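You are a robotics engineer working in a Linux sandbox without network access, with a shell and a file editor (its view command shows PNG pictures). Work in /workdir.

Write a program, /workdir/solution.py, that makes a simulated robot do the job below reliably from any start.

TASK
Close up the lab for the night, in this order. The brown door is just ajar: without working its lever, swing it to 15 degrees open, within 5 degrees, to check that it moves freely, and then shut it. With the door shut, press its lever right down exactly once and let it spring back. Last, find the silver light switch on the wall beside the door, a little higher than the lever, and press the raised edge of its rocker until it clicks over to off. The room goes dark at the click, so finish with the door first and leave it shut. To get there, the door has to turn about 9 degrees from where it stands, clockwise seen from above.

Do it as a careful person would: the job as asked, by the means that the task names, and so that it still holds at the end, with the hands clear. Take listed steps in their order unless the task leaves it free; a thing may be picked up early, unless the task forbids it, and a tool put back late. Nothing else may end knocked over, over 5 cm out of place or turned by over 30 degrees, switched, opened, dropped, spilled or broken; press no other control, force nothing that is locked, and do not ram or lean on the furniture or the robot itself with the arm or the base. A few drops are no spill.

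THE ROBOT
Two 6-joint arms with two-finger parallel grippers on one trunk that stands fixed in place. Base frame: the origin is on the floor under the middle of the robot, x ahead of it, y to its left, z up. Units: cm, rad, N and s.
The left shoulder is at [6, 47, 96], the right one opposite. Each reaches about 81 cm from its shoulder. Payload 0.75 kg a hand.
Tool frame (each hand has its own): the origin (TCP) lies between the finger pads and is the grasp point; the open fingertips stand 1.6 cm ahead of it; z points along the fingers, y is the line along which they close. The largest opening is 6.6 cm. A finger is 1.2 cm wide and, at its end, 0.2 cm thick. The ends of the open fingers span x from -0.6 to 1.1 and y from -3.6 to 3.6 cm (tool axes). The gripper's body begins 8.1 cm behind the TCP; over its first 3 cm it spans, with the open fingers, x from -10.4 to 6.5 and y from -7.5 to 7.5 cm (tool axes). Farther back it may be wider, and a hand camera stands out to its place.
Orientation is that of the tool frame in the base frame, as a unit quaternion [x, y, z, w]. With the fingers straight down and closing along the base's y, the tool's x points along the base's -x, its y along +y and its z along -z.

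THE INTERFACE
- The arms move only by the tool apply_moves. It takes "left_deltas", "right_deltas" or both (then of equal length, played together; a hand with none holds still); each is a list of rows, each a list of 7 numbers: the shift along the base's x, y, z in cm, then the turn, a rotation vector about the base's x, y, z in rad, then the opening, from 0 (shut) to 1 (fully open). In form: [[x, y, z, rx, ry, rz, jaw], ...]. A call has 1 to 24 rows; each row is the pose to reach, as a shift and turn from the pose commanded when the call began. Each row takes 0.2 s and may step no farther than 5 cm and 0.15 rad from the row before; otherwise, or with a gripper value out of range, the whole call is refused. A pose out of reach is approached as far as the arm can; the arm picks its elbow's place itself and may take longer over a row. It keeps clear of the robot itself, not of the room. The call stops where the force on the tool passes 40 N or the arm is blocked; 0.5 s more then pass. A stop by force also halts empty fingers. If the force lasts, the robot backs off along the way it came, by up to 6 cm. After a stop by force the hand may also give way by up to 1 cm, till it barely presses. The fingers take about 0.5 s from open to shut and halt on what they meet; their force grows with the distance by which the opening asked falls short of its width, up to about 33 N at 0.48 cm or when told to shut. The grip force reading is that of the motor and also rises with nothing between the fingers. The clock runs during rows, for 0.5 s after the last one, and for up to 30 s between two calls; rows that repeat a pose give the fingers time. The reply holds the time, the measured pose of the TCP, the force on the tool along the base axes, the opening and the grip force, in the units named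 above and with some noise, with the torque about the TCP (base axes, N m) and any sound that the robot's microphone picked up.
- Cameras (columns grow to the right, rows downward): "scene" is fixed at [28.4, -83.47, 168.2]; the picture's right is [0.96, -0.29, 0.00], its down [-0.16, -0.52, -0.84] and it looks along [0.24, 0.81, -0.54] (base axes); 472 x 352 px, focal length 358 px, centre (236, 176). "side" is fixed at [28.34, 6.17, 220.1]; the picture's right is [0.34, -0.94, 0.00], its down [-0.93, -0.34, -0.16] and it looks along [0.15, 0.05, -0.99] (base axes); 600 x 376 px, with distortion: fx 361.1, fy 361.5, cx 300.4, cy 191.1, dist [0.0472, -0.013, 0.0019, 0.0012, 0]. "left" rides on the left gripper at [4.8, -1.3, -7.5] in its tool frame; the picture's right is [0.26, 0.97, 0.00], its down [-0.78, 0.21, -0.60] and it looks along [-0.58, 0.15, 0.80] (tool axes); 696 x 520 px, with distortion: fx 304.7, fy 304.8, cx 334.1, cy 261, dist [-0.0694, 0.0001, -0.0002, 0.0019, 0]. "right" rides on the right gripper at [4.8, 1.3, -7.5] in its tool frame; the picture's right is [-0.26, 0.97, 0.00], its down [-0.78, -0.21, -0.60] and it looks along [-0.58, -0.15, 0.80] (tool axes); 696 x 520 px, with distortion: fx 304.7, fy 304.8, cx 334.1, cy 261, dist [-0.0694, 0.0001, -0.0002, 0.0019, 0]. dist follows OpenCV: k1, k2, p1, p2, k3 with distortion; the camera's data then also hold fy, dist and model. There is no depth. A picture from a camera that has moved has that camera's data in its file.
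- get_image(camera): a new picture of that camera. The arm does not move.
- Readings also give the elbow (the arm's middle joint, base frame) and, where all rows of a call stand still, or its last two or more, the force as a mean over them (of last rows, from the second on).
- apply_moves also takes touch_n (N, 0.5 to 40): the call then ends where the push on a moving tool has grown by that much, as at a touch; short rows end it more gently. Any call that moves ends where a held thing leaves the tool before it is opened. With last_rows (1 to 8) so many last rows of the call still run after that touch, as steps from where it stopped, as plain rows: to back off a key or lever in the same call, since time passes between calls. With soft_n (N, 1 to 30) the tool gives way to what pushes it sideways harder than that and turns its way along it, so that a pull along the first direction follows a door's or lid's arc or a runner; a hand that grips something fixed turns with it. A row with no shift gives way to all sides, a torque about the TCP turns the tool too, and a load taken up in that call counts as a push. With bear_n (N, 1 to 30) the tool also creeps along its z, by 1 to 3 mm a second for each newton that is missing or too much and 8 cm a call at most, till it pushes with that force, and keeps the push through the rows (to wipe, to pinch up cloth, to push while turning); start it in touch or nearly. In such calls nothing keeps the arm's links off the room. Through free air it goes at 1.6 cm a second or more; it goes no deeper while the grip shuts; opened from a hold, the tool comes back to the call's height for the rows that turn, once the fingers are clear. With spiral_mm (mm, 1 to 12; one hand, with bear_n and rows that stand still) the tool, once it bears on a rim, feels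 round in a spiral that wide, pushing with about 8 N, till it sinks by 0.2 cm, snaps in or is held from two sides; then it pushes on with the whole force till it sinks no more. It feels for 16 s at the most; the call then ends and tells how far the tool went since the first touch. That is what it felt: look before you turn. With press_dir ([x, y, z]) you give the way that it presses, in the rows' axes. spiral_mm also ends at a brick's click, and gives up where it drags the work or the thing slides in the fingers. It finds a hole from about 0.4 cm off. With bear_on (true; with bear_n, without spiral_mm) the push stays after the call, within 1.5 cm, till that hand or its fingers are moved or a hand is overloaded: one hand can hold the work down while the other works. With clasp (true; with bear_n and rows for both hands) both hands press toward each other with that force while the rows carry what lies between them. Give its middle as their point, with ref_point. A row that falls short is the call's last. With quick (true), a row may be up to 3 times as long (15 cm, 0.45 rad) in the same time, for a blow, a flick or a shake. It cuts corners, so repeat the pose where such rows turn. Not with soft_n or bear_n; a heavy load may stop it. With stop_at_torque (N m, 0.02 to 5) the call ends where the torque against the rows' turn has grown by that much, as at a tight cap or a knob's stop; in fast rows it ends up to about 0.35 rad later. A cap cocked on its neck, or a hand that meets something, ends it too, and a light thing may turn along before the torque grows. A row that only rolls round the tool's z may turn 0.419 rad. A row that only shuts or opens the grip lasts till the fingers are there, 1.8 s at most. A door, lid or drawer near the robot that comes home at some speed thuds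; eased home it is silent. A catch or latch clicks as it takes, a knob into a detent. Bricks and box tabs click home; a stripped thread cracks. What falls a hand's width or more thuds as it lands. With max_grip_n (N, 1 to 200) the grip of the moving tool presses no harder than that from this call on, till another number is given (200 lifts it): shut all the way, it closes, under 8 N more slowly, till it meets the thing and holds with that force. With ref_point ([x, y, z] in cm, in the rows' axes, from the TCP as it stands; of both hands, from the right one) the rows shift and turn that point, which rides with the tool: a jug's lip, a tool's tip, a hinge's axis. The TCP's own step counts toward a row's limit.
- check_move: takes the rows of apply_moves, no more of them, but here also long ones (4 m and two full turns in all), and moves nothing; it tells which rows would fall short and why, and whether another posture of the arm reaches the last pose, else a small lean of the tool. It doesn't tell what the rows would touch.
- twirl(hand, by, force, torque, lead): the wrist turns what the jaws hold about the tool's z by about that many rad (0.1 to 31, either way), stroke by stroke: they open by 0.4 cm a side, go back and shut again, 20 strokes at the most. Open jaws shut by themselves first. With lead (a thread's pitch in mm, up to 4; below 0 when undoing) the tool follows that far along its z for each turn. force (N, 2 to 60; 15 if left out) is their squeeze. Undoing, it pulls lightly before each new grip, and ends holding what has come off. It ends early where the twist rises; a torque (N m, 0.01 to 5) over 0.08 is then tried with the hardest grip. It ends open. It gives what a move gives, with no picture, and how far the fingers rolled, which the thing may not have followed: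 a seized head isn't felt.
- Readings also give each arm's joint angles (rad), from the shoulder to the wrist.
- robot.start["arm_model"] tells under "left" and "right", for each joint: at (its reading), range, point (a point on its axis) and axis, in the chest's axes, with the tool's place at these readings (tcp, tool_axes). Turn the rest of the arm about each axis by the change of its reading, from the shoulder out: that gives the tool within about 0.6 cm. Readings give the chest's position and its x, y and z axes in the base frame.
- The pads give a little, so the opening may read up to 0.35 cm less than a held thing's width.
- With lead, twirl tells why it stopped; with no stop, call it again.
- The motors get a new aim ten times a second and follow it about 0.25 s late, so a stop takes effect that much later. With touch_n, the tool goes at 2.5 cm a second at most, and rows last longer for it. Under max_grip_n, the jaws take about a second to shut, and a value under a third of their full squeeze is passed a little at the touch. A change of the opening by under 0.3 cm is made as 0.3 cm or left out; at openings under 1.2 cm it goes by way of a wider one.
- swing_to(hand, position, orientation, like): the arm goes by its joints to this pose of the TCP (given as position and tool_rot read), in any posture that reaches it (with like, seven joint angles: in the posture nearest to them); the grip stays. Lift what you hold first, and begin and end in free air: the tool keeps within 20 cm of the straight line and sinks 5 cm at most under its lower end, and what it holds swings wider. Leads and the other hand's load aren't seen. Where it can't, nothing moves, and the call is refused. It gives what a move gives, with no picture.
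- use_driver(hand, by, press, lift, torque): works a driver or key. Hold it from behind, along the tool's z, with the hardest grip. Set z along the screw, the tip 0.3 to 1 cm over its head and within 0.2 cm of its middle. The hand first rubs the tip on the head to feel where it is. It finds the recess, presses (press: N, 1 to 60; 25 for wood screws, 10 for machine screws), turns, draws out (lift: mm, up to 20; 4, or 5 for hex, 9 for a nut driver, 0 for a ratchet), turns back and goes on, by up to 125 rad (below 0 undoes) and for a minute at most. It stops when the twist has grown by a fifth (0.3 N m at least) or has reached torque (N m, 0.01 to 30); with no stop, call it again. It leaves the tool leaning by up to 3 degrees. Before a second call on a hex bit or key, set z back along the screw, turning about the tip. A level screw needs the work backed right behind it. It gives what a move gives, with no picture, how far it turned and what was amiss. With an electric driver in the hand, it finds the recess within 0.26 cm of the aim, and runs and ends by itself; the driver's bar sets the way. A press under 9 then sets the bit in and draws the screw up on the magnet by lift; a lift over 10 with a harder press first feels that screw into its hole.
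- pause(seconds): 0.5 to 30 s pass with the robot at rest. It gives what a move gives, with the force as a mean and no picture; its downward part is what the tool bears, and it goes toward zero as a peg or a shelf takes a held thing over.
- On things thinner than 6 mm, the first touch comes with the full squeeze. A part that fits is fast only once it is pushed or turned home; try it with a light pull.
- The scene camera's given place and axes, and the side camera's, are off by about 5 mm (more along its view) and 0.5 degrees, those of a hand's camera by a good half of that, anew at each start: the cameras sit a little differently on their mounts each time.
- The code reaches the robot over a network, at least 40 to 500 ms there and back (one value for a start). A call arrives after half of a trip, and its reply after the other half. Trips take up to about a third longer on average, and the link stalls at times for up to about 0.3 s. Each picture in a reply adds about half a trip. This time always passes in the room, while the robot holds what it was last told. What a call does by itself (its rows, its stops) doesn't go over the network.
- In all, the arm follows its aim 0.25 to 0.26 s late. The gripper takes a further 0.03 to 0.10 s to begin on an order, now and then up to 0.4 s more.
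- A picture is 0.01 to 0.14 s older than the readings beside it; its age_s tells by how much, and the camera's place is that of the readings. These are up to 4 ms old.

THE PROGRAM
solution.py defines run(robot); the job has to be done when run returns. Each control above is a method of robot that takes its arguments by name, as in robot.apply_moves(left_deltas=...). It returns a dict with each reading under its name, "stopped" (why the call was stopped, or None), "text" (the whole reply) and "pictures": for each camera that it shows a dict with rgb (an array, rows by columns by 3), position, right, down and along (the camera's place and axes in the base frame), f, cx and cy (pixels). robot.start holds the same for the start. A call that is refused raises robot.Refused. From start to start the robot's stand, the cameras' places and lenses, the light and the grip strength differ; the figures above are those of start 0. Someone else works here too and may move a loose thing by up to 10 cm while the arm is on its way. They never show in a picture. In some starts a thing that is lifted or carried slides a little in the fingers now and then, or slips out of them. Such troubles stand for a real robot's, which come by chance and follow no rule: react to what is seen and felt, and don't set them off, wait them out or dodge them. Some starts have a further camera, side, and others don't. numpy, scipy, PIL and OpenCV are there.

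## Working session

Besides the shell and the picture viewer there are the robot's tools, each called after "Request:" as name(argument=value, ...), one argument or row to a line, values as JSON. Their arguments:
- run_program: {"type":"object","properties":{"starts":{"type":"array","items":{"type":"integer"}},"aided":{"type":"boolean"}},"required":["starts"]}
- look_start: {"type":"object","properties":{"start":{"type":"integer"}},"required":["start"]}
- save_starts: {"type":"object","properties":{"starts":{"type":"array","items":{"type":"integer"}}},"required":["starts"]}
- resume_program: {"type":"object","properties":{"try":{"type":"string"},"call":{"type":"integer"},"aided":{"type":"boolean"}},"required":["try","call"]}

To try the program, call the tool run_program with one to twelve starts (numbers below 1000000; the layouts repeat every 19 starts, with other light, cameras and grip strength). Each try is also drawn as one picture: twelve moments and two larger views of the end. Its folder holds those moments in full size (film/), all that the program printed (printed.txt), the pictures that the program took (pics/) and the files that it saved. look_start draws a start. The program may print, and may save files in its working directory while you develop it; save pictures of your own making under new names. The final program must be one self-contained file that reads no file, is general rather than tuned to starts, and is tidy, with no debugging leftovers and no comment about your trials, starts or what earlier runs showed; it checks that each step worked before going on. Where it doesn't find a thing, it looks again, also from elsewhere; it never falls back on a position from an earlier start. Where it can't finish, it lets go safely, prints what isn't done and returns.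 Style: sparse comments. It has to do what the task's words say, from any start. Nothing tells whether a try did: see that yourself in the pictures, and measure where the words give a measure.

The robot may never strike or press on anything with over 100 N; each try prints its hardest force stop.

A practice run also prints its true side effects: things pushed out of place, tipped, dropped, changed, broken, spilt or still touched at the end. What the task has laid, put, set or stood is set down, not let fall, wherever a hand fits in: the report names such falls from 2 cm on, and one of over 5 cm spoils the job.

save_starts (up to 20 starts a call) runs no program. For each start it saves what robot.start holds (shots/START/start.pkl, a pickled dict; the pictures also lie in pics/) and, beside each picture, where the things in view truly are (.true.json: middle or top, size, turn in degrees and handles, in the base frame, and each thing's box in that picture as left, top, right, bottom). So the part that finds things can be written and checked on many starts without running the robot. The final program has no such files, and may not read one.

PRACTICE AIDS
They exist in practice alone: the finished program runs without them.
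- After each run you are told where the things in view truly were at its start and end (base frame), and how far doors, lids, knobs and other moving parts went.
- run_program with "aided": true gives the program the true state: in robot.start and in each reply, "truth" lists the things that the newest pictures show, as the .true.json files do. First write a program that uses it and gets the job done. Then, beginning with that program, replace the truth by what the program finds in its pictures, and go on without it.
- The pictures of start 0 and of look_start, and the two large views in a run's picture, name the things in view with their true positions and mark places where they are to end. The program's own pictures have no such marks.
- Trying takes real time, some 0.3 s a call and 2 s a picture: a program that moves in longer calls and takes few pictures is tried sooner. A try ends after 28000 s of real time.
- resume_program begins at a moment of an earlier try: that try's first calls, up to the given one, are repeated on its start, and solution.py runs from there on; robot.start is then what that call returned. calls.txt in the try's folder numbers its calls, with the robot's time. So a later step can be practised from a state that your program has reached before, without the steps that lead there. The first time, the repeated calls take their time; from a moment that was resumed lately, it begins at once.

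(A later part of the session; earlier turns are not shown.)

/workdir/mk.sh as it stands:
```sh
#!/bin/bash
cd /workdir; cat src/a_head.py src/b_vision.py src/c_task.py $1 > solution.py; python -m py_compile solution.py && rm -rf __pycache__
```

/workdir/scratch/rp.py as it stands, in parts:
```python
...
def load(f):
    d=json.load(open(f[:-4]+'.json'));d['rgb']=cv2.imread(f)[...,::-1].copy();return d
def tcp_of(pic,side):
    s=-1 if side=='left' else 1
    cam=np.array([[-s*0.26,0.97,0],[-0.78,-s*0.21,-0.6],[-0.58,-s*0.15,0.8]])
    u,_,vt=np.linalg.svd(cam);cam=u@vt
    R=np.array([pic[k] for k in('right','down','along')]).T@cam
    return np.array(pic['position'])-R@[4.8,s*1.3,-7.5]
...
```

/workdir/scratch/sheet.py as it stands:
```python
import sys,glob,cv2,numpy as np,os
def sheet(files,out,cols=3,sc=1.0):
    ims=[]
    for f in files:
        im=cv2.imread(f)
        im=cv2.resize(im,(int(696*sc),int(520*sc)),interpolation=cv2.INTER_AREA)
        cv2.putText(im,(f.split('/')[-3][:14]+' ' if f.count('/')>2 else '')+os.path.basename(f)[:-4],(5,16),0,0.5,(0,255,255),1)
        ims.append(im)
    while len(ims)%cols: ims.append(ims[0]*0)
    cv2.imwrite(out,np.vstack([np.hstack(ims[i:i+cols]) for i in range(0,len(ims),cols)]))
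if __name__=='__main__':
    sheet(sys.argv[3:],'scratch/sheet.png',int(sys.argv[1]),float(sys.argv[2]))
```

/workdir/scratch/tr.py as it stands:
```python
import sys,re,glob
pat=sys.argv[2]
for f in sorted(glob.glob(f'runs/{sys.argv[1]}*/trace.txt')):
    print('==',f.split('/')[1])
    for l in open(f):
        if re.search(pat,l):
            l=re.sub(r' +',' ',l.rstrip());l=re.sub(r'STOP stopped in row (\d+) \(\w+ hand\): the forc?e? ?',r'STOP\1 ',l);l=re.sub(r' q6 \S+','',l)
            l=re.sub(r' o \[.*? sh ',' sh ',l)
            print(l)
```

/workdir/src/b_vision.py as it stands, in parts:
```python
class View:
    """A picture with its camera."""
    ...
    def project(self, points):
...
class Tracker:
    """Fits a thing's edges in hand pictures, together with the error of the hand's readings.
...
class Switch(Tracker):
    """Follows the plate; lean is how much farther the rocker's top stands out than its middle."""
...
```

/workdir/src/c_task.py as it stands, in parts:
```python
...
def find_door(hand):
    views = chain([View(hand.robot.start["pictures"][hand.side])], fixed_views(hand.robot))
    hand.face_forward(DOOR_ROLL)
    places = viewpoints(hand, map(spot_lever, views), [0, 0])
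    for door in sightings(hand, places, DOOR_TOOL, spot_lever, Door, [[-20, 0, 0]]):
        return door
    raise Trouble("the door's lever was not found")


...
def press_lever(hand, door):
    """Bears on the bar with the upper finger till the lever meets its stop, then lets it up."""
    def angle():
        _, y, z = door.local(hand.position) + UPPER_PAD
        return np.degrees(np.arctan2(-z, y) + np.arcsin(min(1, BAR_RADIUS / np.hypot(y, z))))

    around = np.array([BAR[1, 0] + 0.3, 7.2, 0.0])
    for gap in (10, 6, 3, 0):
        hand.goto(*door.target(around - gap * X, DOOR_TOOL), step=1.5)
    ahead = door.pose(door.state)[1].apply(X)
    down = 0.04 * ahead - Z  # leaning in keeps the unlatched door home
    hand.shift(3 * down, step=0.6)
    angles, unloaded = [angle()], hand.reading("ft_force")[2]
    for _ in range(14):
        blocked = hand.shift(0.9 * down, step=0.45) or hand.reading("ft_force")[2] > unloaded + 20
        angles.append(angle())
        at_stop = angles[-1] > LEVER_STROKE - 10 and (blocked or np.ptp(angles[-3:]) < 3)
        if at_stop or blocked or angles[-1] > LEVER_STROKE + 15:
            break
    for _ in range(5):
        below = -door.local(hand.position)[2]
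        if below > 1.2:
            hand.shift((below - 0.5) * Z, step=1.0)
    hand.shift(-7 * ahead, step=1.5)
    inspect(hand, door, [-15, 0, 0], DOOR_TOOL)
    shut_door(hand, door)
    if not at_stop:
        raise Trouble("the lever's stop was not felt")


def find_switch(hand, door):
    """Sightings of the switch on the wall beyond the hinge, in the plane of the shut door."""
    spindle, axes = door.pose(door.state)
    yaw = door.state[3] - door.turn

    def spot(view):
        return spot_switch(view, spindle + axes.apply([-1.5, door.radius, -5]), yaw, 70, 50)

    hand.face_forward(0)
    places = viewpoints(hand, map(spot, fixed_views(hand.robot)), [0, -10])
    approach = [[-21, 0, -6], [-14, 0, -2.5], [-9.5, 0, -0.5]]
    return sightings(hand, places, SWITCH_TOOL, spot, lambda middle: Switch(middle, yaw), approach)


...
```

Request:
run_program(
  starts=[1009,1002,2000,2001,2002,2003,2004,2005,2006,2007,2008,2009],
)

```text
start 1009: the program ran to its end; ended at 123 s after 67 calls; force stops 1, the hardest at 40 N; side effects: none; picture: runs/019_start1009/film.png
truly, at the start (base frame, cm): door middle [73.1, -20.0, 99.9], turned to 6.0 degrees (shut 0.0, open 100.0); door lever middle [70.1, -48.7, 102.1], turned to -0.0 degrees (shut 0.0, open 40.0); light switch rocker middle [73.4, 45.0, 119.3], turned to 7.0 degrees (shut -7.0, open 7.0)
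truly, at the end (base frame, cm): door middle [77.2, -20.0, 99.9], turned to 0.0 degrees (shut 0.0, open 100.0); door lever middle [77.2, -48.9, 102.1], turned to -0.0 degrees (shut 0.0, open 40.0); light switch rocker middle [73.4, 45.0, 119.3], turned to -7.0 degrees (shut -7.0, open 7.0)
truly, parts that move: door turns from 0 (shut) to 100 (open) degrees: 6 at the start, 0 to 14.5 on the way, 0 at the end; door lever turns from 0 (shut) to 40 (open) degrees: -0 at the start, -0 to 40 on the way, -0 at the end; light switch rocker turns from -7 (shut) to 7 (open) degrees: 7 at the start, -7 to 7 on the way, -7 at the end
Done.

start 1002: the program ran to its end; ended at 121 s after 68 calls; force stops 1, the hardest at 40 N; side effects: none; picture: runs/019_start1002/film.png
truly, at the start (base frame, cm): door middle [73.1, -20.0, 99.9], turned to 6.0 degrees (shut 0.0, open 100.0); door lever middle [70.1, -48.7, 102.1], turned to -0.0 degrees (shut 0.0, open 40.0); light switch rocker middle [73.4, 45.0, 119.3], turned to 7.0 degrees (shut -7.0, open 7.0)
truly, at the end (base frame, cm): door middle [77.2, -20.0, 99.9], turned to -0.0 degrees (shut 0.0, open 100.0); door lever middle [77.2, -48.9, 102.1], turned to -0.0 degrees (shut 0.0, open 40.0); light switch rocker middle [73.4, 45.0, 119.3], turned to -7.0 degrees (shut -7.0, open 7.0)
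truly, parts that move: door turns from 0 (shut) to 100 (open) degrees: 6 at the start, -0 to 14.5 on the way, -0 at the end; door lever turns from 0 (shut) to 40 (open) degrees: -0 at the start, -0 to 40 on the way, -0 at the end; light switch rocker turns from -7 (shut) to 7 (open) degrees: 7 at the start, -7 to 7 on the way, -7 at the end
Done.

start 2000: the program ran to its end; ended at 128 s after 68 calls; force stops 1, the hardest at 40 N; side effects: none; picture: runs/019_start2000/film.png
truly, at the start (base frame, cm): door middle [73.1, -20.0, 99.9], turned to 6.0 degrees (shut 0.0, open 100.0); door lever middle [70.1, -48.7, 102.1], turned to -0.0 degrees (shut 0.0, open 40.0); light switch rocker middle [73.4, 45.0, 119.3], turned to 7.0 degrees (shut -7.0, open 7.0)
truly, at the end (base frame, cm): door middle [77.2, -20.0, 99.9], turned to -0.0 degrees (shut 0.0, open 100.0); door lever middle [77.2, -48.9, 102.1], turned to -0.0 degrees (shut 0.0, open 40.0); light switch rocker middle [73.4, 45.0, 119.3], turned to -7.0 degrees (shut -7.0, open 7.0)
truly, parts that move: door turns from 0 (shut) to 100 (open) degrees: 6 at the start, -0 to 14.5 on the way, -0 at the end; door lever turns from 0 (shut) to 40 (open) degrees: -0 at the start, -0 to 40 on the way, -0 at the end; light switch rocker turns from -7 (shut) to 7 (open) degrees: 7 at the start, -7 to 7 on the way, -7 at the end
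Done.

start 2001: the program ran to its end; ended at 110 s after 68 calls; force stops 1, the hardest at 40 N; side effects: none; picture: runs/019_start2001/film.png
truly, at the start (base frame, cm): door middle [73.1, -15.0, 99.9], turned to 6.0 degrees (shut 0.0, open 100.0); door lever middle [70.1, -43.7, 102.1], turned to -0.0 degrees (shut 0.0, open 40.0); light switch rocker middle [73.4, 50.0, 119.3], turned to 7.0 degrees (shut -7.0, open 7.0)
truly, at the end (base frame, cm): door middle [77.2, -15.0, 99.9], turned to 0.0 degrees (shut 0.0, open 100.0); door lever middle [77.2, -43.9, 102.1], turned to -0.0 degrees (shut 0.0, open 40.0); light switch rocker middle [73.4, 50.0, 119.3], turned to -7.0 degrees (shut -7.0, open 7.0)
truly, parts that move: door turns from 0 (shut) to 100 (open) degrees: 6 at the start, 0 to 14.8 on the way, 0 at the end; door lever turns from 0 (shut) to 40 (open) degrees: -0 at the start, -0 to 40 on the way, -0 at the end; light switch rocker turns from -7 (shut) to 7 (open) degrees: 7 at the start, -7 to 7 on the way, -7 at the end
Done.

start 2002: the program ran to its end; ended at 129 s after 84 calls; force stops 2, the hardest at 40 N; side effects: none; picture: runs/019_start2002/film.png
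truly, at the start (base frame, cm): door middle [73.1, -25.0, 99.9], turned to 6.0 degrees (shut 0.0, open 100.0); door lever middle [70.1, -53.7, 102.1], turned to -0.0 degrees (shut 0.0, open 40.0); light switch rocker middle [73.4, 40.0, 119.3], turned to 7.0 degrees (shut -7.0, open 7.0)
truly, at the end (base frame, cm): door middle [77.2, -25.0, 99.9], turned to -0.0 degrees (shut 0.0, open 100.0); door lever middle [77.2, -53.9, 102.1], turned to -0.0 degrees (shut 0.0, open 40.0); light switch rocker middle [73.4, 40.0, 119.3], turned to -6.9 degrees (shut -7.0, open 7.0)
truly, parts that move: door turns from 0 (shut) to 100 (open) degrees: 6 at the start, -0 to 14.2 on the way, -0 at the end; door lever turns from 0 (shut) to 40 (open) degrees: -0 at the start, -0 to 40 on the way, -0 at the end; light switch rocker turns from -7 (shut) to 7 (open) degrees: 7 at the start, -6.9 to 7 on the way, -6.9 at the end
Done.

start 2003: the program ran to its end; ended at 107 s after 67 calls; force stops 1, the hardest at 40 N; side effects: none; picture: runs/019_start2003/film.png
truly, at the start (base frame, cm): door middle [73.1, -20.0, 99.9], turned to 6.0 degrees (shut 0.0, open 100.0); door lever middle [70.1, -48.7, 102.1], turned to -0.0 degrees (shut 0.0, open 40.0); light switch rocker middle [73.4, 45.0, 119.3], turned to 7.0 degrees (shut -7.0, open 7.0)
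truly, at the end (base frame, cm): door middle [77.2, -20.0, 99.9], turned to -0.0 degrees (shut 0.0, open 100.0); door lever middle [77.2, -48.9, 102.1], turned to -0.0 degrees (shut 0.0, open 40.0); light switch rocker middle [73.4, 45.0, 119.3], turned to -7.0 degrees (shut -7.0, open 7.0)
truly, parts that move: door turns from 0 (shut) to 100 (open) degrees: 6 at the start, -0 to 14.7 on the way, -0 at the end; door lever turns from 0 (shut) to 40 (open) degrees: -0 at the start, -0 to 40 on the way, -0 at the end; light switch rocker turns from -7 (shut) to 7 (open) degrees: 7 at the start, -7 to 7 on the way, -7 at the end
Done.

start 2004: the program ran to its end; ended at 118 s after 68 calls; force stops 1, the hardest at 40 N; side effects: none; picture: runs/019_start2004/film.png
truly, at the start (base frame, cm): door middle [73.1, -25.0, 99.9], turned to 6.0 degrees (shut 0.0, open 100.0); door lever middle [70.1, -53.7, 102.1], turned to -0.0 degrees (shut 0.0, open 40.0); light switch rocker middle [73.4, 40.0, 119.3], turned to 7.0 degrees (shut -7.0, open 7.0)
truly, at the end (base frame, cm): door middle [77.2, -25.0, 99.9], turned to -0.0 degrees (shut 0.0, open 100.0); door lever middle [77.2, -53.9, 102.1], turned to -0.0 degrees (shut 0.0, open 40.0); light switch rocker middle [73.4, 40.0, 119.3], turned to -7.0 degrees (shut -7.0, open 7.0)
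truly, parts that move: door turns from 0 (shut) to 100 (open) degrees: 6 at the start, 0 to 14.4 on the way, -0 at the end; door lever turns from 0 (shut) to 40 (open) degrees: -0 at the start, -0 to 40 on the way, -0 at the end; light switch rocker turns from -7 (shut) to 7 (open) degrees: 7 at the start, -7 to 7 on the way, -7 at the end
Done.

start 2005: the program ran to its end; ended at 128 s after 68 calls; force stops 1, the hardest at 40 N; side effects: none; picture: runs/019_start2005/film.png
truly, at the start (base frame, cm): door middle [73.1, -20.0, 99.9], turned to 6.0 degrees (shut 0.0, open 100.0); door lever middle [70.1, -48.7, 102.1], turned to -0.0 degrees (shut 0.0, open 40.0); light switch rocker middle [73.4, 45.0, 119.3], turned to 7.0 degrees (shut -7.0, open 7.0)
truly, at the end (base frame, cm): door middle [77.2, -20.0, 99.9], turned to -0.0 degrees (shut 0.0, open 100.0); door lever middle [77.2, -48.9, 102.1], turned to -0.0 degrees (shut 0.0, open 40.0); light switch rocker middle [73.4, 45.0, 119.3], turned to -7.0 degrees (shut -7.0, open 7.0)
truly, parts that move: door turns from 0 (shut) to 100 (open) degrees: 6 at the start, -0 to 14.7 on the way, -0 at the end; door lever turns from 0 (shut) to 40 (open) degrees: -0 at the start, -0 to 40 on the way, -0 at the end; light switch rocker turns from -7 (shut) to 7 (open) degrees: 7 at the start, -7 to 7 on the way, -7 at the end
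Done.

start 2006: the program ran to its end; ended at 121 s after 68 calls; force stops 1, the hardest at 40 N; side effects: none; picture: runs/019_start2006/film.png
truly, at the start (base frame, cm): door middle [73.1, -20.0, 99.9], turned to 6.0 degrees (shut 0.0, open 100.0); door lever middle [70.1, -48.7, 102.1], turned to -0.0 degrees (shut 0.0, open 40.0); light switch rocker middle [73.4, 45.0, 119.3], turned to 7.0 degrees (shut -7.0, open 7.0)
truly, at the end (base frame, cm): door middle [77.2, -20.0, 99.9], turned to 0.0 degrees (shut 0.0, open 100.0); door lever middle [77.2, -48.9, 102.1], turned to -0.0 degrees (shut 0.0, open 40.0); light switch rocker middle [73.4, 45.0, 119.3], turned to -7.0 degrees (shut -7.0, open 7.0)
truly, parts that move: door turns from 0 (shut) to 100 (open) degrees: 6 at the start, 0 to 14.6 on the way, 0 at the end; door lever turns from 0 (shut) to 40 (open) degrees: -0 at the start, -0 to 40 on the way, -0 at the end; light switch rocker turns from -7 (shut) to 7 (open) degrees: 7 at the start, -7 to 7 on the way, -7 at the end
Done.

start 2007: the program ran to its end; ended at 118 s after 76 calls; force stops 2, the hardest at 40 N; side effects: none; picture: runs/019_start2007/film.png
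truly, at the start (base frame, cm): door middle [73.1, -20.0, 99.9], turned to 6.0 degrees (shut 0.0, open 100.0); door lever middle [70.1, -48.7, 102.1], turned to -0.0 degrees (shut 0.0, open 40.0); light switch rocker middle [73.4, 45.0, 119.3], turned to 7.0 degrees (shut -7.0, open 7.0)
truly, at the end (base frame, cm): door middle [77.2, -20.0, 99.9], turned to -0.0 degrees (shut 0.0, open 100.0); door lever middle [77.2, -48.9, 102.1], turned to -0.0 degrees (shut 0.0, open 40.0); light switch rocker middle [73.4, 45.0, 119.3], turned to -7.0 degrees (shut -7.0, open 7.0)
truly, parts that move: door turns from 0 (shut) to 100 (open) degrees: 6 at the start, 0 to 14.7 on the way, -0 at the end; door lever turns from 0 (shut) to 40 (open) degrees: -0 at the start, -0 to 40 on the way, -0 at the end; light switch rocker turns from -7 (shut) to 7 (open) degrees: 7 at the start, -7 to 7 on the way, -7 at the end
Done.

start 2008: the program ran to its end; ended at 133 s after 70 calls; force stops 1, the hardest at 40 N; side effects: none; picture: runs/019_start2008/film.png
truly, at the start (base frame, cm): door middle [73.1, -20.0, 99.9], turned to 6.0 degrees (shut 0.0, open 100.0); door lever middle [70.1, -48.7, 102.1], turned to -0.0 degrees (shut 0.0, open 40.0); light switch rocker middle [73.4, 45.0, 119.3], turned to 7.0 degrees (shut -7.0, open 7.0)
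truly, at the end (base frame, cm): door middle [77.2, -20.0, 99.9], turned to -0.0 degrees (shut 0.0, open 100.0); door lever middle [77.2, -48.9, 102.1], turned to -0.0 degrees (shut 0.0, open 40.0); light switch rocker middle [73.4, 45.0, 119.3], turned to -7.0 degrees (shut -7.0, open 7.0)
truly, parts that move: door turns from 0 (shut) to 100 (open) degrees: 6 at the start, -0 to 14.4 on the way, -0 at the end; door lever turns from 0 (shut) to 40 (open) degrees: -0 at the start, -0 to 40 on the way, -0 at the end; light switch rocker turns from -7 (shut) to 7 (open) degrees: 7 at the start, -7 to 7 on the way, -7 at the end
Done.

start 2009: the program ran to its end; ended at 112 s after 68 calls; force stops 1, the hardest at 40 N; side effects: none; picture: runs/019_start2009/film.png
truly, at the start (base frame, cm): door middle [73.1, -20.0, 99.9], turned to 6.0 degrees (shut 0.0, open 100.0); door lever middle [70.1, -48.7, 102.1], turned to -0.0 degrees (shut 0.0, open 40.0); light switch rocker middle [73.4, 45.0, 119.3], turned to 7.0 degrees (shut -7.0, open 7.0)
truly, at the end (base frame, cm): door middle [77.2, -20.0, 99.9], turned to -0.0 degrees (shut 0.0, open 100.0); door lever middle [77.2, -48.9, 102.1], turned to -0.0 degrees (shut 0.0, open 40.0); light switch rocker middle [73.4, 45.0, 119.3], turned to -7.0 degrees (shut -7.0, open 7.0)
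truly, parts that move: door turns from 0 (shut) to 100 (open) degrees: 6 at the start, -0 to 14.5 on the way, -0 at the end; door lever turns from 0 (shut) to 40 (open) degrees: -0 at the start, -0 to 40 on the way, -0 at the end; light switch rocker turns from -7 (shut) to 7 (open) degrees: 7 at the start, -7 to 7 on the way, -7 at the end
Done.
```

```bash
cd /workdir && python scratch/tr.py 019_start2002 'push_door|press_lever|switch_off|see|withdraw' | cut -c1-170 | tail -n +5; python scratch/tr.py 019_start2007 'push_door|see Door' | cut -c1-170| tail -n +5;  python scratch/tr.py 019 'False' | grep -B1 False
```

```text
 see Door True sh [-0.03 -0.04 0.09] m 67.97 [ 0.22 -0.27]
 see Door True sh [0.07 0.07 0.23] m 67.78 [ 9. -0.28]
24 push_door:465 t39.1 p [ 44.04 -54.47 111.74] loc [-13.37 -0.1 9.53] F [ 3. 1. -10.] w 0.36
25 push_door:465 t40.3 p [ 49.68 -55.89 113.32] loc [-7.56 -0.1 11.11] F [-10. 2. -0.] w 0.36
26 push_door:465 t41.3 p [ 52.98 -56.61 112.62] loc [-4.18 -0. 10.41] F [-12. 4. -2.] w 0.36
27 push_door:466 t46.8 p [ 70.92 -59.56 112.17] loc [13.94 1.5 9.96] F [-15. 3. 0.] w 0.36
28 push_door:467 t48.3 p [ 71.12 -59.64 112.32] loc [14.15 1.47 10.11] F [ 4. -1. 2.] w 0.36 STOP5 
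29 push_door:477 t49.4 p [ 72.62 -59.56 111.5 ] loc [15.59 1.91 9.29] F [18. -2. 0.] w 0.36 STOP1 click
30 push_door:478 t52.6 p [ 73.07 -59.7 113.08] loc [16.06 1.89 10.87] F [-25. 4. -3.] w 0.36
31 push_door:480 t54.2 p [ 61.95 -59.81 111.76] loc [-12.66 0.05 9.55] F [17. -4. -2.] w 0.36
 see Door True sh [-0.03 0.01 -0.12] m 67.45 [-6.06 25.71]
34 push_door:465 t59.0 p [ 61.76 -60.29 109.97] loc [-13.02 -0.48 7.39] F [ 1. -2. -9.] w 0.32
35 push_door:465 t60.2 p [ 67.08 -59.58 115. ] loc [-7.69 0.13 12.42] F [-17. 4. -3.] w 0.32
36 push_door:465 t61.2 p [ 70.53 -59.58 112.6 ] loc [-4.24 0.06 10.02] F [-18. 3. -2.] w 0.32
37 push_door:466 t62.4 p [ 72.66 -59.67 113. ] loc [-2.11 -0.07 10.42] F [-19. 3. -2.] w 0.32
38 push_door:467 t65.0 p [ 73.34 -59.7 113.02] loc [-1.43 -0.11 10.44] F [ 2. -0. 2.] w 0.32 STOP10 thud
39 push_door:478 t66.8 p [ 73.38 -59.7 112.99] loc [-1.39 -0.11 10.41] F [-3. 0. 3.] w 0.32 STOP6 
40 push_door:480 t68.4 p [ 61.84 -59.87 112.55] loc [-12.86 -0.07 9.97] F [16. -3. -2.] w 0.32
 see Door True sh [-0.02 0.01 -0.09] m 67.66 [-6.2 -0.96]
43 press_lever:503 t73.5 p [ 58.56 -53.02 101.7 ] loc [-16.25 6.89 -0.86] F [ 6. -3. 2.] w 6.56
44 press_lever:503 t74.7 p [ 62.6 -52.62 102.62] loc [-12.2 7.21 0.06] F [-14. 0. 3.] w 6.56
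45 press_lever:503 t75.9 p [ 65.92 -52.55 102.44] loc [-8.88 7.21 -0.12] F [-14. 0. 2.] w 6.56
46 press_lever:503 t76.9 p [ 68.83 -52.43 102.53] loc [-5.97 7.27 -0.03] F [-16. 1. 2.] w 6.56
47 press_lever:506 t78.7 p [ 69.22 -52.39 99.92] loc [-5.58 7.3 -2.64] F [-2. -0. 6.] w 6.56
48 press_lever:509 t79.9 p [ 69.28 -52.34 99.52] loc [-5.52 7.35 -3.04] F [-2. -0. 7.] w 6.6
49 press_lever:509 t81.1 p [ 69.31 -52.3 98.77] loc [-5.49 7.39 -3.79] F [-3. 1. 8.] w 6.6
50 press_lever:509 t82.3 p [ 69.32 -52.36 98.02] loc [-5.48 7.33 -4.54] F [-1. 0. 10.] w 6.6
51 press_lever:509 t83.5 p [ 69.34 -52.37 97.09] loc [-5.46 7.32 -5.47] F [-7. -0. 10.] w 6.6
52 press_lever:509 t84.7 p [ 69.35 -52.14 96.09] loc [-5.44 7.55 -6.47] F [-8. 2. 10.] w 6.6
53 press_lever:509 t85.9 p [ 69.37 -52. 95.14] loc [-5.42 7.69 -7.42] F [-11. 3. 10.] w 6.6
54 press_lever:509 t87.1 p [ 69.4 -51.83 94.31] loc [-5.39 7.86 -8.25] F [-12. 3. 10.] w 6.6
55 press_lever:509 t88.3 p [ 69.56 -51.56 93.98] loc [-5.22 8.12 -8.58] F [-15. 5. 12.] w 6.6
56 press_lever:509 t89.5 p [ 69.68 -51.27 93.6 ] loc [-5.1 8.41 -8.96] F [-16. 5. 15.] w 6.6
57 press_lever:517 t91.9 p [ 69.63 -51.51 98.07] loc [-5.15 8.17 -4.49] F [ 4. 4. -7.] w 6.56
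58 press_lever:517 t93.2 p [ 69.69 -52.29 101.12] loc [-5.11 7.39 -1.44] F [ 0. 1. -10.] w 6.56 thud
59 press_lever:517 t94.1 p [ 69.78 -52.34 101.98] loc [-5.02 7.34 -0.58] F [ 0. 0. -10.] w 6.56
60 press_lever:518 t95.7 p [ 63.05 -52.41 103.19] loc [-11.75 7.41 0.63] F [16. -1. -5.] w 6.56
61 press_lever:519 t97.0 p [ 59.84 -59.98 102.94] loc [-15.11 -0.1 0.38] F [14. -4. -6.] w 6.56
 see Door True sh [-0.02 0.02 -0.08] m 67.74 [-6.23 -0.5 ]
63 withdraw:387 t100.9 p [ 42.01 -60.05 104.08] loc [-32.98 0.22 1.52] F [12. -7. -6.] w 6.56
 see Switch True sh [-0. -0. 0.01] m 0.25 []
 see Switch True sh [-0.02 0.03 -0.05] m 0.25 []
 see Switch True sh [-0.04 0.01 -0.09] m 0.25 []
 see Switch True sh [-0.07 -0.01 -0.11] m 0.25 []
75 switch_off:548 t113.3 p [ 62.68 39.39 119.11] loc [-9.47 0.28 -0.71] F [-11. 3. -2.] w 0.24
76 switch_off:550 t114.5 p [ 64.44 39.06 121.45] loc [-7.71 -0.07 1.63] F [-15. 4. -4.] w 0.24
77 switch_off:550 t115.5 p [ 66.43 38.93 121.58] loc [-5.72 -0.21 1.76] F [-15. 2. -3.] w 0.24
78 switch_off:550 t116.5 p [ 68.24 39.25 121.55] loc [-3.91 0.09 1.73] F [-16. 1. -4.] w 0.24
79 switch_off:552 t120.9 p [ 69.86 39.13 121.53] loc [-2.29 -0.05 1.71] F [-18. 2. -4.] w 0.24
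80 switch_off:552 t123.0 p [ 70.34 39.12 121.52] loc [-1.81 -0.06 1.7 ] F [10. -2. 5.] w 0.24 STOP7 click
81 switch_off:554 t124.1 p [ 63.84 39.05 120.81] loc [-8.31 -0.07 0.99] F [16. -2. 1.] w 0.24
82 switch_off:555 t125.9 p [ 63.75 39.07 120.75] loc [-8.4 -0.05 0.93] F [12. -0. -2.] w 6.6
84 withdraw:387 t128.6 p [ 41.56 39.02 122.39] loc [-30.59 0.11 2.57] F [10. -2. 4.] w 6.6
 see Door True sh [ 0. -0.02 0.05] m 69.14 [ 0.12 -0.16]
 see Door True sh [ 0.04 -0.03 0.25] m 70.27 [ 9. -0.47]
26 push_door:465 t42.5 p [ 43.95 -48.36 111.47] loc [-13.37 -0.05 9.72] F [ 0. 2. -9.] w 0.43
27 push_door:465 t43.7 p [ 49.47 -49.96 112.7 ] loc [-7.62 -0.16 10.95] F [-12. 2. -2.] w 0.43
28 push_door:465 t44.7 p [ 52.88 -50.69 111.99] loc [-4.14 0.01 10.24] F [-12. 2. -3.] w 0.43
29 push_door:466 t50.1 p [ 71.22 -54.06 111.76] loc [14.45 1.51 10.01] F [-19. 3. -3.] w 0.43
30 push_door:467 t52.6 p [ 71.9 -54.12 111.72] loc [15.12 1.63 9.97] F [ 2. -1. 3.] w 0.43 STOP10 
31 push_door:477 t53.6 p [ 72.85 -54.1 110.38] loc [16.03 1.89 8.63] F [21. -2. 0.] w 0.43 STOP1 click, thud
32 push_door:478 t58.1 p [ 73.76 -54.22 112.22] loc [16.94 2.01 10.47] F [-0. -0. 3.] w 0.43 STOP19 
33 push_door:480 t59.6 p [ 62.3 -54.17 111.86] loc [-12.76 -0. 10.11] F [16. -1. -0.] w 0.43
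 see Door True sh [-0.01 0. -0.13] m 69.97 [-6.09 -0.48]
 see Door True sh [-0.01 0.03 -0.11] m 70.03 [-6.06 -0.5 ]
```

```bash
cd /workdir && for r in runs/019*; do echo -n "$r "; awk '/see Door/{exit} /sightings|find_door/{n++} END{print n}' $r/trace.txt; done; head -9 runs/019_start2007/trace.txt | cut -c1-150; head -7 runs/019_start2002/trace.txt | cut -c1-150; ls runs/019_start2007/pics runs/019_start2002/pics | grep png | head -40 | tr '\n' ' '
```

```text
runs/019_start1002 1
runs/019_start1009 1
runs/019_start2000 1
runs/019_start2001 1
runs/019_start2002 3
runs/019_start2003 1
runs/019_start2004 1
runs/019_start2005 1
runs/019_start2006 1
runs/019_start2007 4
runs/019_start2008 2
runs/019_start2009 1
1 face_forward:378 t3.6 p [ 42.32 -46.96 107.02] loc  F [12. -2.  1.] w 6.6 q6 -0.618   
2 sightings:415 t5.7 p [ 42.13 -48.54 103.21] loc  F [1. 2. 9.] w 6.6 q6 -0.929   
5 sightings:415 t8.0 p [ 42.22 -50.66 107.52] loc  F [  2.   0. -11.] w 6.6 q6 -0.656   
8 sightings:415 t10.4 p [ 42.29 -47.24 104.22] loc  F [ 2. -2.  9.] w 6.6 q6 -0.871   
10 sightings:415 t12.9 p [ 42.26 -58.6  102.61] loc  F [-7.  7.  3.] w 6.6 q6 -1.042   
  see Door True o [ 67.87 -54.37 102.24] yaw -7.2 tilt [2.74 0.84 1.07] [0.04 0.01 0.02] sh [ 0. -0.  0.] m 70.23 [ 0.   -0.01]
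12 sightings:420 t17.3 p [ 47.85 -52.08 101.99] loc [-20.15  -0.25  -0.25] F [-10.   0.   5.] w 6.6 q6 -0.977   
  see Door True o [ 67.83 -54.22 102.09] yaw -6.9 tilt [2.65 0.2  1.32] [-0.07 -0.61 -0.11] sh [0.02 0.   0.17] m 70.15 [ 0.15 -0.59]
14 open_door:438 t20.2 p [ 51.63 -52.24 101.99] loc [-16.12  -0.01   0.07] F [-11.  -1.   1.] w 6.6 q6 -0.913   
1 face_forward:378 t3.6 p [ 42.29 -47.   106.97] loc  F [13.  0.  0.] w 6.6 q6 -0.621   
2 sightings:415 t5.5 p [ 41.82 -54.12 103.79] loc  F [-0.  2.  7.] w 6.6 q6 -0.972   
6 sightings:415 t7.7 p [ 42.52 -47.16 102.9 ] loc  F [ 1. -1.  2.] w 6.6 q6 -0.923   
8 sightings:415 t9.9 p [ 42.09 -58.53 102.61] loc  F [-8.  9.  4.] w 6.6 q6 -1.033   
  see Door True o [ 67.57 -59.89 102.65] yaw -6.6 tilt [0.47 1.59 0.55] [0.01 0.02 0.01] sh [ 0. -0.  0.] m 68.15 [ 0.   -0.19]
10 sightings:420 t13.5 p [ 47.52 -57.94 102.68] loc [-20.14  -0.38   0.03] F [-11.   2.   2.] w 6.6 q6 -0.983   
  see Door True o [ 67.6  -59.87 102.55] yaw -6.3 tilt [0.44 1.3  0.68] [-0.03 -0.29  0.12] sh [-0.02 -0.02  0.1 ] m 67.21 [ 0.16 -0.39]
000_left.png 000_right.png 000_scene.png 000_side.png 004_right.png 005_scene.png 006_side.png 008_right.png 010_right.png 013_right.png 015_right.png 018_right.png 028_right.png 041_right.png 052_right.png 077_right.png 081_scene.png 083_left.png 085_left.png 087_left.png 090_left.png 091_left.png 101_left.png 000_left.png 000_right.png 000_scene.png 000_side.png 004_right.png 005_scene.png 007_right.png 008_side.png 010_right.png 013_right.png 015_right.png 018_right.png 020_right.png 030_right.png 043_right.png 068_right.png 072_scene.png 
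```

```bash
cd /workdir && A=runs/019_start2007/pics; B=runs/019_start2002/pics; python scratch/sheet.py 3 0.72 $A/004_right.png $A/007_right.png $A/013_right.png $B/004_right.png $B/008_right.png $B/010_right.png
```

```text
(no output)
```

View /workdir/scratch/sheet.png

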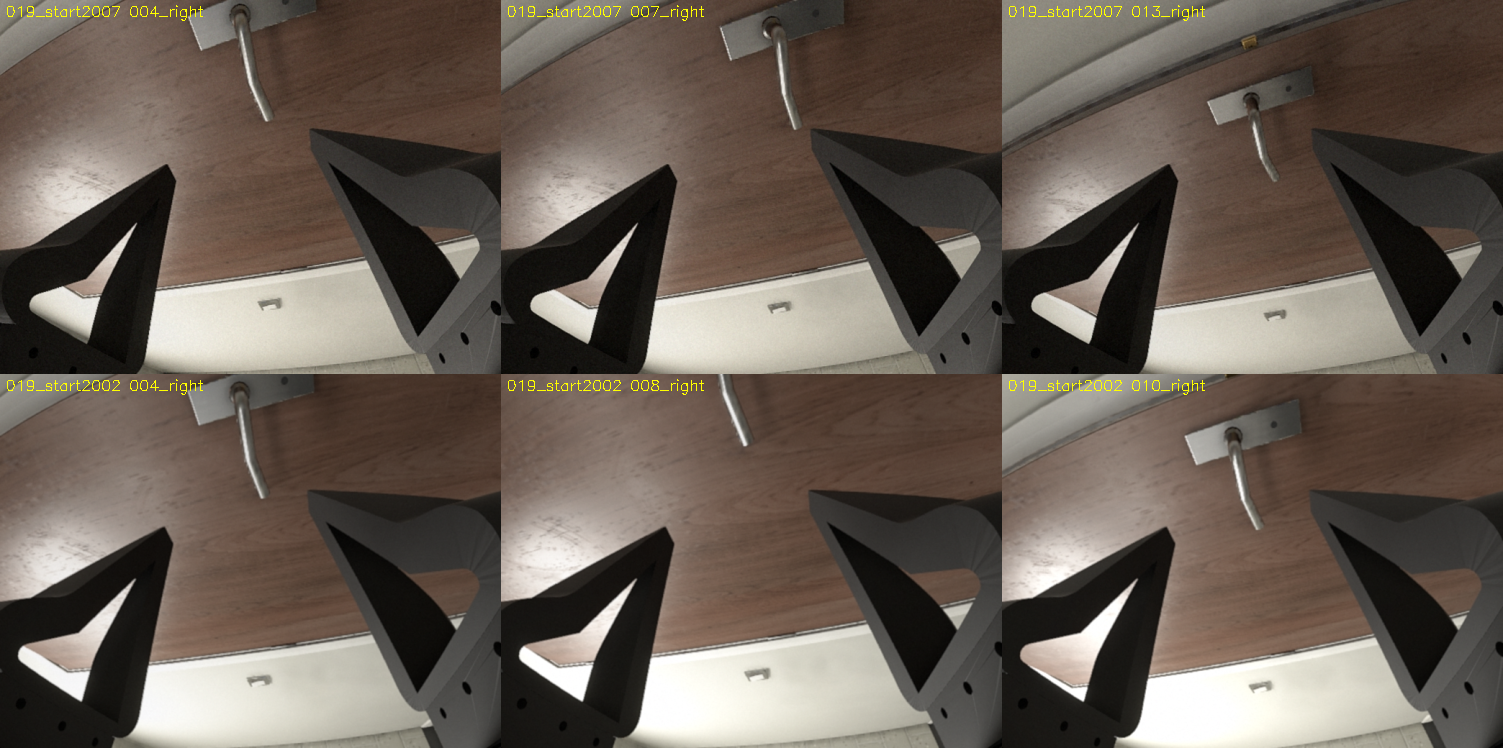

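```bash
cd /workdir && cat > scratch/t22.py <<'E'
exec(open('scratch/rp.py').read())
for run in sorted(glob.glob('runs/%s*'%sys.argv[1])):
    if not os.path.exists(run+'/trace.txt'): continue
    o=[]
    for side,name in(('right','Door'),('left','Switch')):
        p=load(sorted(glob.glob(run+f'/pics/*_{side}.png'))[1])
        l=[l for l in open(run+'/trace.txt') if f'see {name} True' in l][0]
        n=np.array([float(x) for x in re.findall(r'-?\d+\.?\d*',l)])
        tcp=tcp_of(p,side);q=tcp+Rot.from_rotvec(np.radians(n[4:7])).apply(n[:3]-tcp,inverse=True)
        o+=[View(p).project(q).round(),(tcp-n[:3]).round()]
    print(run[5:],*o)
E
python scratch/t22.py '01[679]'
```

```text
016_start202 [324.  38.] [-26.   5.   1.] [320. 103.] [-32.   1.  -8.]
016_start303 [339. 102.] [-27.   0.  -1.] [312. 128.] [-31.   1. -10.]
016_start404 [331.  56.] [-26.   3.  -0.] [340. 120.] [-32.  -1.  -9.]
016_start505 [348.  71.] [-26.   2.   2.] [297. 109.] [-31.   3.  -7.]
016_start606 [336.  60.] [-26.   3.   1.] [319.  85.] [-32.   2.  -4.]
016_start707 [326. 100.] [-26.   0.  -1.] [305. 111.] [-33.   2.  -9.]
016_start808 [346.  73.] [-26.   2.   1.] [280.  93.] [-32.   5.  -7.]
017_start1000 [327.  16.] [-25.   6.   1.] [362.  95.] [-32.  -5.  -4.]
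017_start1001 [329.  41.] [-26.   5.   0.] [296. 106.] [-31.   4.  -8.]
017_start1002 [353.  55.] [-26.   3.   1.] [264. 115.] [-32.   8. -13.]
017_start1003 [361. 161.] [-26.  -6.   1.] [307.  83.] [-32.   2.  -6.]
017_start1004 [367. 156.] [-25.  -5.   1.] [348. 139.] [-30.  -3.  -8.]
017_start1005 [339.  65.] [-25.   3.   1.] [356.  96.] [-32.  -4.  -4.]
017_start1006 [341.  97.] [-27.   0.  -0.] [306. 124.] [-31.   2.  -8.]
017_start1007 [345.  99.] [-26.  -0.   0.] [316. 116.] [-31.   1.  -9.]
017_start1008 [348. 107.] [-26.  -1.   0.] [338. 132.] [-31.  -1.  -9.]
017_start1009 [344.  76.] [-25.   2.   2.] [400.  76.] [-29. -10.  -0.]
017_start101 [336. 125.] [-25.  -2.  -1.] [362. 139.] [-30.  -5.  -7.]
017_start1010 [335.  97.] [-26.   0.  -0.] [362. 122.] [-31.  -4.  -8.]
019_start1002 [353.  55.] [-26.   3.   1.] [269. 119.] [-32.   7. -13.]
019_start1009 [346.  76.] [-25.   2.   2.] [406.  82.] [-34.  -8.  -4.]
019_start2000 [325.  52.] [-26.   4.  -1.] [338. 122.] [-31.  -1.  -9.]
019_start2001 [334. 122.] [-26.  -1.  -0.] [351. 109.] [-30.  -3.  -4.]
019_start2002 [326.  30.] [-26.   6.   1.] [303. 120.] [-30.   3.  -7.]
019_start2003 [350. 132.] [-26.  -3.   0.] [382. 105.] [-32.  -6.  -5.]
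019_start2004 [328.  84.] [-25.   2.   0.] [389.  93.] [-32.  -7.  -3.]
019_start2005 [333.  72.] [-26.   3.  -0.] [267. 114.] [-31.   6. -11.]
019_start2006 [336.  83.] [-26.   2.   0.] [322. 116.] [-32.   1.  -7.]
019_start2007 [324.  26.] [-26.   6.   1.] [306. 111.] [-32.   2. -10.]
019_start2008 [340.  37.] [-26.   5.   1.] [315. 116.] [-32.   1.  -9.]
019_start2009 [340.  76.] [-27.   2.  -1.] [302. 108.] [-32.   4. -10.]
```

```bash
cd /workdir && sed -i 's/map(spot_lever, views), \[0, 0\])/map(spot_lever, views), [-5, 0])/; s/fixed_views(hand.robot)), \[0, -10\])/fixed_views(hand.robot)), [0, -12])/' src/c_task.py && grep -n 'viewpoints(hand' src/c_task.py; cat > scratch/t23.py <<'E'
import glob,re,sys,os,numpy as np
for f in sorted(glob.glob('runs/%s*/trace.txt'%sys.argv[1])):
    L=[l for l in open(f) if 'press_lever' in l]
    rows=[]
    for l in L:
        ln=int(re.search(r'press_lever:(\d+)',l)[1]);loc=np.array(re.search(r'loc \[(.*?)\]',l)[1].split(),float);F=np.array(re.search(r'F \[(.*?)\]',l)[1].split(),float)
        rows.append((ln,loc,F,'STOP' in l))
    lns=sorted({r[0] for r in rows});st=[r for r in rows if r[0]==lns[2]];u=[r for r in rows if r[0]==lns[1]][0][2][2]
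    def ang(loc):
        y,z=loc[1]-1.7,loc[2]+2.9;return np.degrees(np.arctan2(-z,y)+np.arcsin(.7/np.hypot(y,z)))
    print(f[5:-10],'side' if os.path.exists(f[:-9]+'pics/000_side.png') else 'NOSIDE',len(st),np.array([ang(r[1]) for r in st[-5:]]).round(1),'Fz',[int(r[2][2]-u) for r in st[-4:]],st[-1][1],'STOP' if st[-1][3] else '')
E
python scratch/t23.py '01[679]'
```

```text
71:def viewpoints(hand, hints, offset):
94:    places = viewpoints(hand, map(spot_lever, views), [-5, 0])
201:    places = viewpoints(hand, map(spot, fixed_views(hand.robot)), [0, -12])
016_start202 side 9 [39.6 46.1 49.9 51.1 50.9] Fz [3, 3, 5, 6] [-5.21  7.98 -9.53] 
016_start303 side 9 [36.3 43.1 47.1 47.3 47.4] Fz [3, 4, 6, 8] [-5.1   8.41 -9.17] 
016_start404 side 9 [39.7 44.5 47.5 47.7 47.8] Fz [4, 4, 7, 8] [-5.17  8.06 -8.88] 
016_start505 side 9 [40.5 45.2 48.4 48.7 48.8] Fz [3, 4, 5, 8] [-5.17  8.08 -9.13] 
016_start606 side 9 [39.1 43.5 46.3 46.6 46.9] Fz [1, 3, 4, 6] [-5.34  8.53 -9.18] 
016_start707 side 8 [31.8 38.5 44.4 47.2 47.2] Fz [2, 2, 4, 5] [-5.21  8.11 -8.8 ] 
016_start808 side 8 [31.5 39.2 44.  44.6 45. ] Fz [2, 2, 4, 6] [-5.34  8.09 -8.29] 
017_start1000 side 8 [34.7 38.3 44.5 45.  45.3] Fz [4, 4, 6, 7] [-5.17  8.28 -8.56] 
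017_start1001 side 8 [33.2 40.2 44.3 44.8 45.1] Fz [4, 3, 6, 7] [-5.23  7.91 -8.14] 
017_start1002 side 8 [32.4 38.7 44.4 45.5 45.9] Fz [4, 2, 5, 7] [-5.06  8.14 -8.55] 
017_start1003 side 7 [23.  30.1 37.1 39.2 39.8] Fz [3, 2, 4, 7] [-5.29  8.16 -7.37] 
017_start1004 side 8 [31.1 37.8 43.3 43.6 44. ] Fz [3, 2, 5, 6] [-5.23  8.01 -8.03] 
017_start1005 side 8 [33.2 38.4 44.1 46.3 46.7] Fz [1, 2, 3, 5] [-5.21  8.14 -8.72] 
017_start1006 side 8 [32.8 39.3 44.8 46.4 46.5] Fz [3, 3, 5, 7] [-5.31  7.93 -8.45] 
017_start1007 side 8 [32.4 38.5 44.8 45.4 45.6] Fz [2, 2, 5, 6] [-5.23  8.06 -8.39] 
017_start1008 side 7 [24.4 30.9 38.2 40.4 41. ] Fz [3, 2, 2, 5] [-5.09  8.13 -7.56] 
017_start1009 side 9 [38.8 45.1 48.1 48.5 48.8] Fz [4, 4, 7, 9] [-5.14  7.96 -8.98] 
017_start101 side 8 [33.  40.7 46.4 48.1 48. ] Fz [4, 4, 5, 6] [-5.3   7.76 -8.59] 
017_start1010 side 8 [32.3 37.6 43.6 45.6 45.8] Fz [4, 3, 6, 7] [-5.34  8.01 -8.39] 
019_start1002 side 8 [32.6 38.9 44.8 45.3 45.7] Fz [5, 4, 6, 7] [-4.97  8.21 -8.57] 
019_start1009 side 8 [35.  39.4 45.3 47.9 48.2] Fz [2, 2, 3, 4] [-5.25  7.86 -8.74] 
019_start2000 side 8 [32.9 37.9 43.7 45.6 45.8] Fz [3, 3, 4, 6] [-5.15  8.09 -8.47] 
019_start2001 side 9 [40.2 44.8 48.2 48.3 48.4] Fz [3, 3, 5, 7] [-5.31  8.31 -9.29] 
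019_start2002 side 9 [37.3 42.4 45.9 46.2 46.5] Fz [4, 4, 6, 9] [-5.1   8.41 -8.96] 
019_start2003 side 8 [31.  37.7 44.8 46.7 47.1] Fz [4, 4, 5, 7] [-5.38  7.82 -8.46] 
019_start2004 side 9 [36.7 43.2 47.1 47.4 47.6] Fz [5, 5, 7, 8] [-5.06  8.29 -9.09] 
019_start2005 side 8 [32.9 39.3 43.2 43.6 44. ] Fz [2, 3, 5, 8] [-5.28  8.08 -8.09] 
019_start2006 side 9 [35.6 42.7 46.  46.3 46.4] Fz [3, 5, 7, 9] [-5.14  8.38 -8.9 ] 
019_start2007 side 9 [38.8 44.8 47.9 48.1 48.2] Fz [2, 3, 4, 6] [-5.21  8.2  -9.12] 
019_start2008 side 8 [31.8 38.2 43.5 45.5 45.9] Fz [4, 3, 5, 7] [-5.27  8.1  -8.5 ] 
019_start2009 side 9 [38.9 44.3 47.1 47.4 47.6] Fz [4, 5, 6, 9] [-5.14  8.11 -8.88] 
```

```bash
cd /workdir && sed -i 's/angles\[-1\] > LEVER_STROKE + 15/angles[-1] > LEVER_STROKE + 20/' src/c_task.py && cat > src/z_fault.py <<'E'

_vp = viewpoints
def viewpoints(hand, hints, offset):
    list(hints)
    return _vp(hand, [], offset)
_n = dict(grip=0, sw=0, press=0)
_t = Tracker.target
def _target(self, point, tool, state=None):
    who = sys._getframe(1).f_code.co_name
    if who == 'open_door' and _n['grip'] < 2:
        _n['grip'] += 1; point = np.add(point, [0, -4.5, 0])
    if who == 'switch_off' and _n['press'] < 3:
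        _n['press'] += 1; point = np.add(point, [0, 3.3, 0])
    return _t(self, point, tool, state)
Tracker.target = _target
_s = Switch.see
def _see(self, view, tcp):
    ok = _s(self, view, tcp)
    if ok and not _n['sw']:
        _n['sw'] = 1; self.state[2] -= 9; self.state[4] += 12; self.cov *= 0.01
    return ok
Switch.see = _see
_r2 = run
def run(robot):
    robot.start['pictures'].pop('side', None)
    _r2(robot)
E
./mk.sh "src/z_debug.py src/z_fault.py"
```

```text
(no output)
```

Request:
run_program(
  starts=[3000,2002,2001],
  aided=true,
)

```text
start 3000: the program ran to its end; ended at 176 s after 110 calls; force stops 1, the hardest at 40 N; side effects: none; picture: runs/020_start3000/film.png
truly, at the start (base frame, cm): door middle [73.1, -20.0, 99.9], turned to 6.0 degrees (shut 0.0, open 100.0); door lever middle [70.1, -48.7, 102.1], turned to -0.0 degrees (shut 0.0, open 40.0); light switch rocker middle [73.4, 45.0, 119.3], turned to 7.0 degrees (shut -7.0, open 7.0)
truly, at the end (base frame, cm): door middle [77.2, -20.0, 99.9], turned to 0.0 degrees (shut 0.0, open 100.0); door lever middle [77.2, -48.9, 102.1], turned to -0.0 degrees (shut 0.0, open 40.0); light switch rocker middle [73.4, 45.0, 119.3], turned to -7.0 degrees (shut -7.0, open 7.0)
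truly, parts that move: door turns from 0 (shut) to 100 (open) degrees: 6 at the start, -0 to 14.3 on the way, 0 at the end; door lever turns from 0 (shut) to 40 (open) degrees: -0 at the start, -0 to 40 on the way, -0 at the end; light switch rocker turns from -7 (shut) to 7 (open) degrees: 7 at the start, -7 to 7 on the way, -7 at the end
Done.

start 2002: the program ran to its end; ended at 166 s after 111 calls; force stops 1, the hardest at 40 N; side effects: none; picture: runs/020_start2002/film.png
truly, at the start (base frame, cm): door middle [73.1, -25.0, 99.9], turned to 6.0 degrees (shut 0.0, open 100.0); door lever middle [70.1, -53.7, 102.1], turned to -0.0 degrees (shut 0.0, open 40.0); light switch rocker middle [73.4, 40.0, 119.3], turned to 7.0 degrees (shut -7.0, open 7.0)
truly, at the end (base frame, cm): door middle [77.2, -25.0, 99.9], turned to -0.0 degrees (shut 0.0, open 100.0); door lever middle [77.2, -53.9, 102.1], turned to -0.0 degrees (shut 0.0, open 40.0); light switch rocker middle [73.4, 40.0, 119.3], turned to -7.0 degrees (shut -7.0, open 7.0)
truly, parts that move: door turns from 0 (shut) to 100 (open) degrees: 6 at the start, 0 to 14 on the way, -0 at the end; door lever turns from 0 (shut) to 40 (open) degrees: -0 at the start, -0 to 40 on the way, -0 at the end; light switch rocker turns from -7 (shut) to 7 (open) degrees: 7 at the start, -7 to 7 on the way, -7 at the end
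Done.

start 2001: the program ran to its end; ended at 160 s after 109 calls; force stops 2, the hardest at 40 N; side effects: none; picture: runs/020_start2001/film.png
truly, at the start (base frame, cm): door middle [73.1, -15.0, 99.9], turned to 6.0 degrees (shut 0.0, open 100.0); door lever middle [70.1, -43.7, 102.1], turned to -0.0 degrees (shut 0.0, open 40.0); light switch rocker middle [73.4, 50.0, 119.3], turned to 7.0 degrees (shut -7.0, open 7.0)
truly, at the end (base frame, cm): door middle [77.2, -15.0, 99.9], turned to 0.0 degrees (shut 0.0, open 100.0); door lever middle [77.2, -43.9, 102.1], turned to -0.0 degrees (shut 0.0, open 40.0); light switch rocker middle [73.4, 50.0, 119.3], turned to -7.0 degrees (shut -7.0, open 7.0)
truly, parts that move: door turns from 0 (shut) to 100 (open) degrees: 6 at the start, 0 to 14.8 on the way, 0 at the end; door lever turns from 0 (shut) to 40 (open) degrees: -0 at the start, -0 to 40 on the way, -0 at the end; light switch rocker turns from -7 (shut) to 7 (open) degrees: 7 at the start, -7 to 7 on the way, -7 at the end
Done.
```

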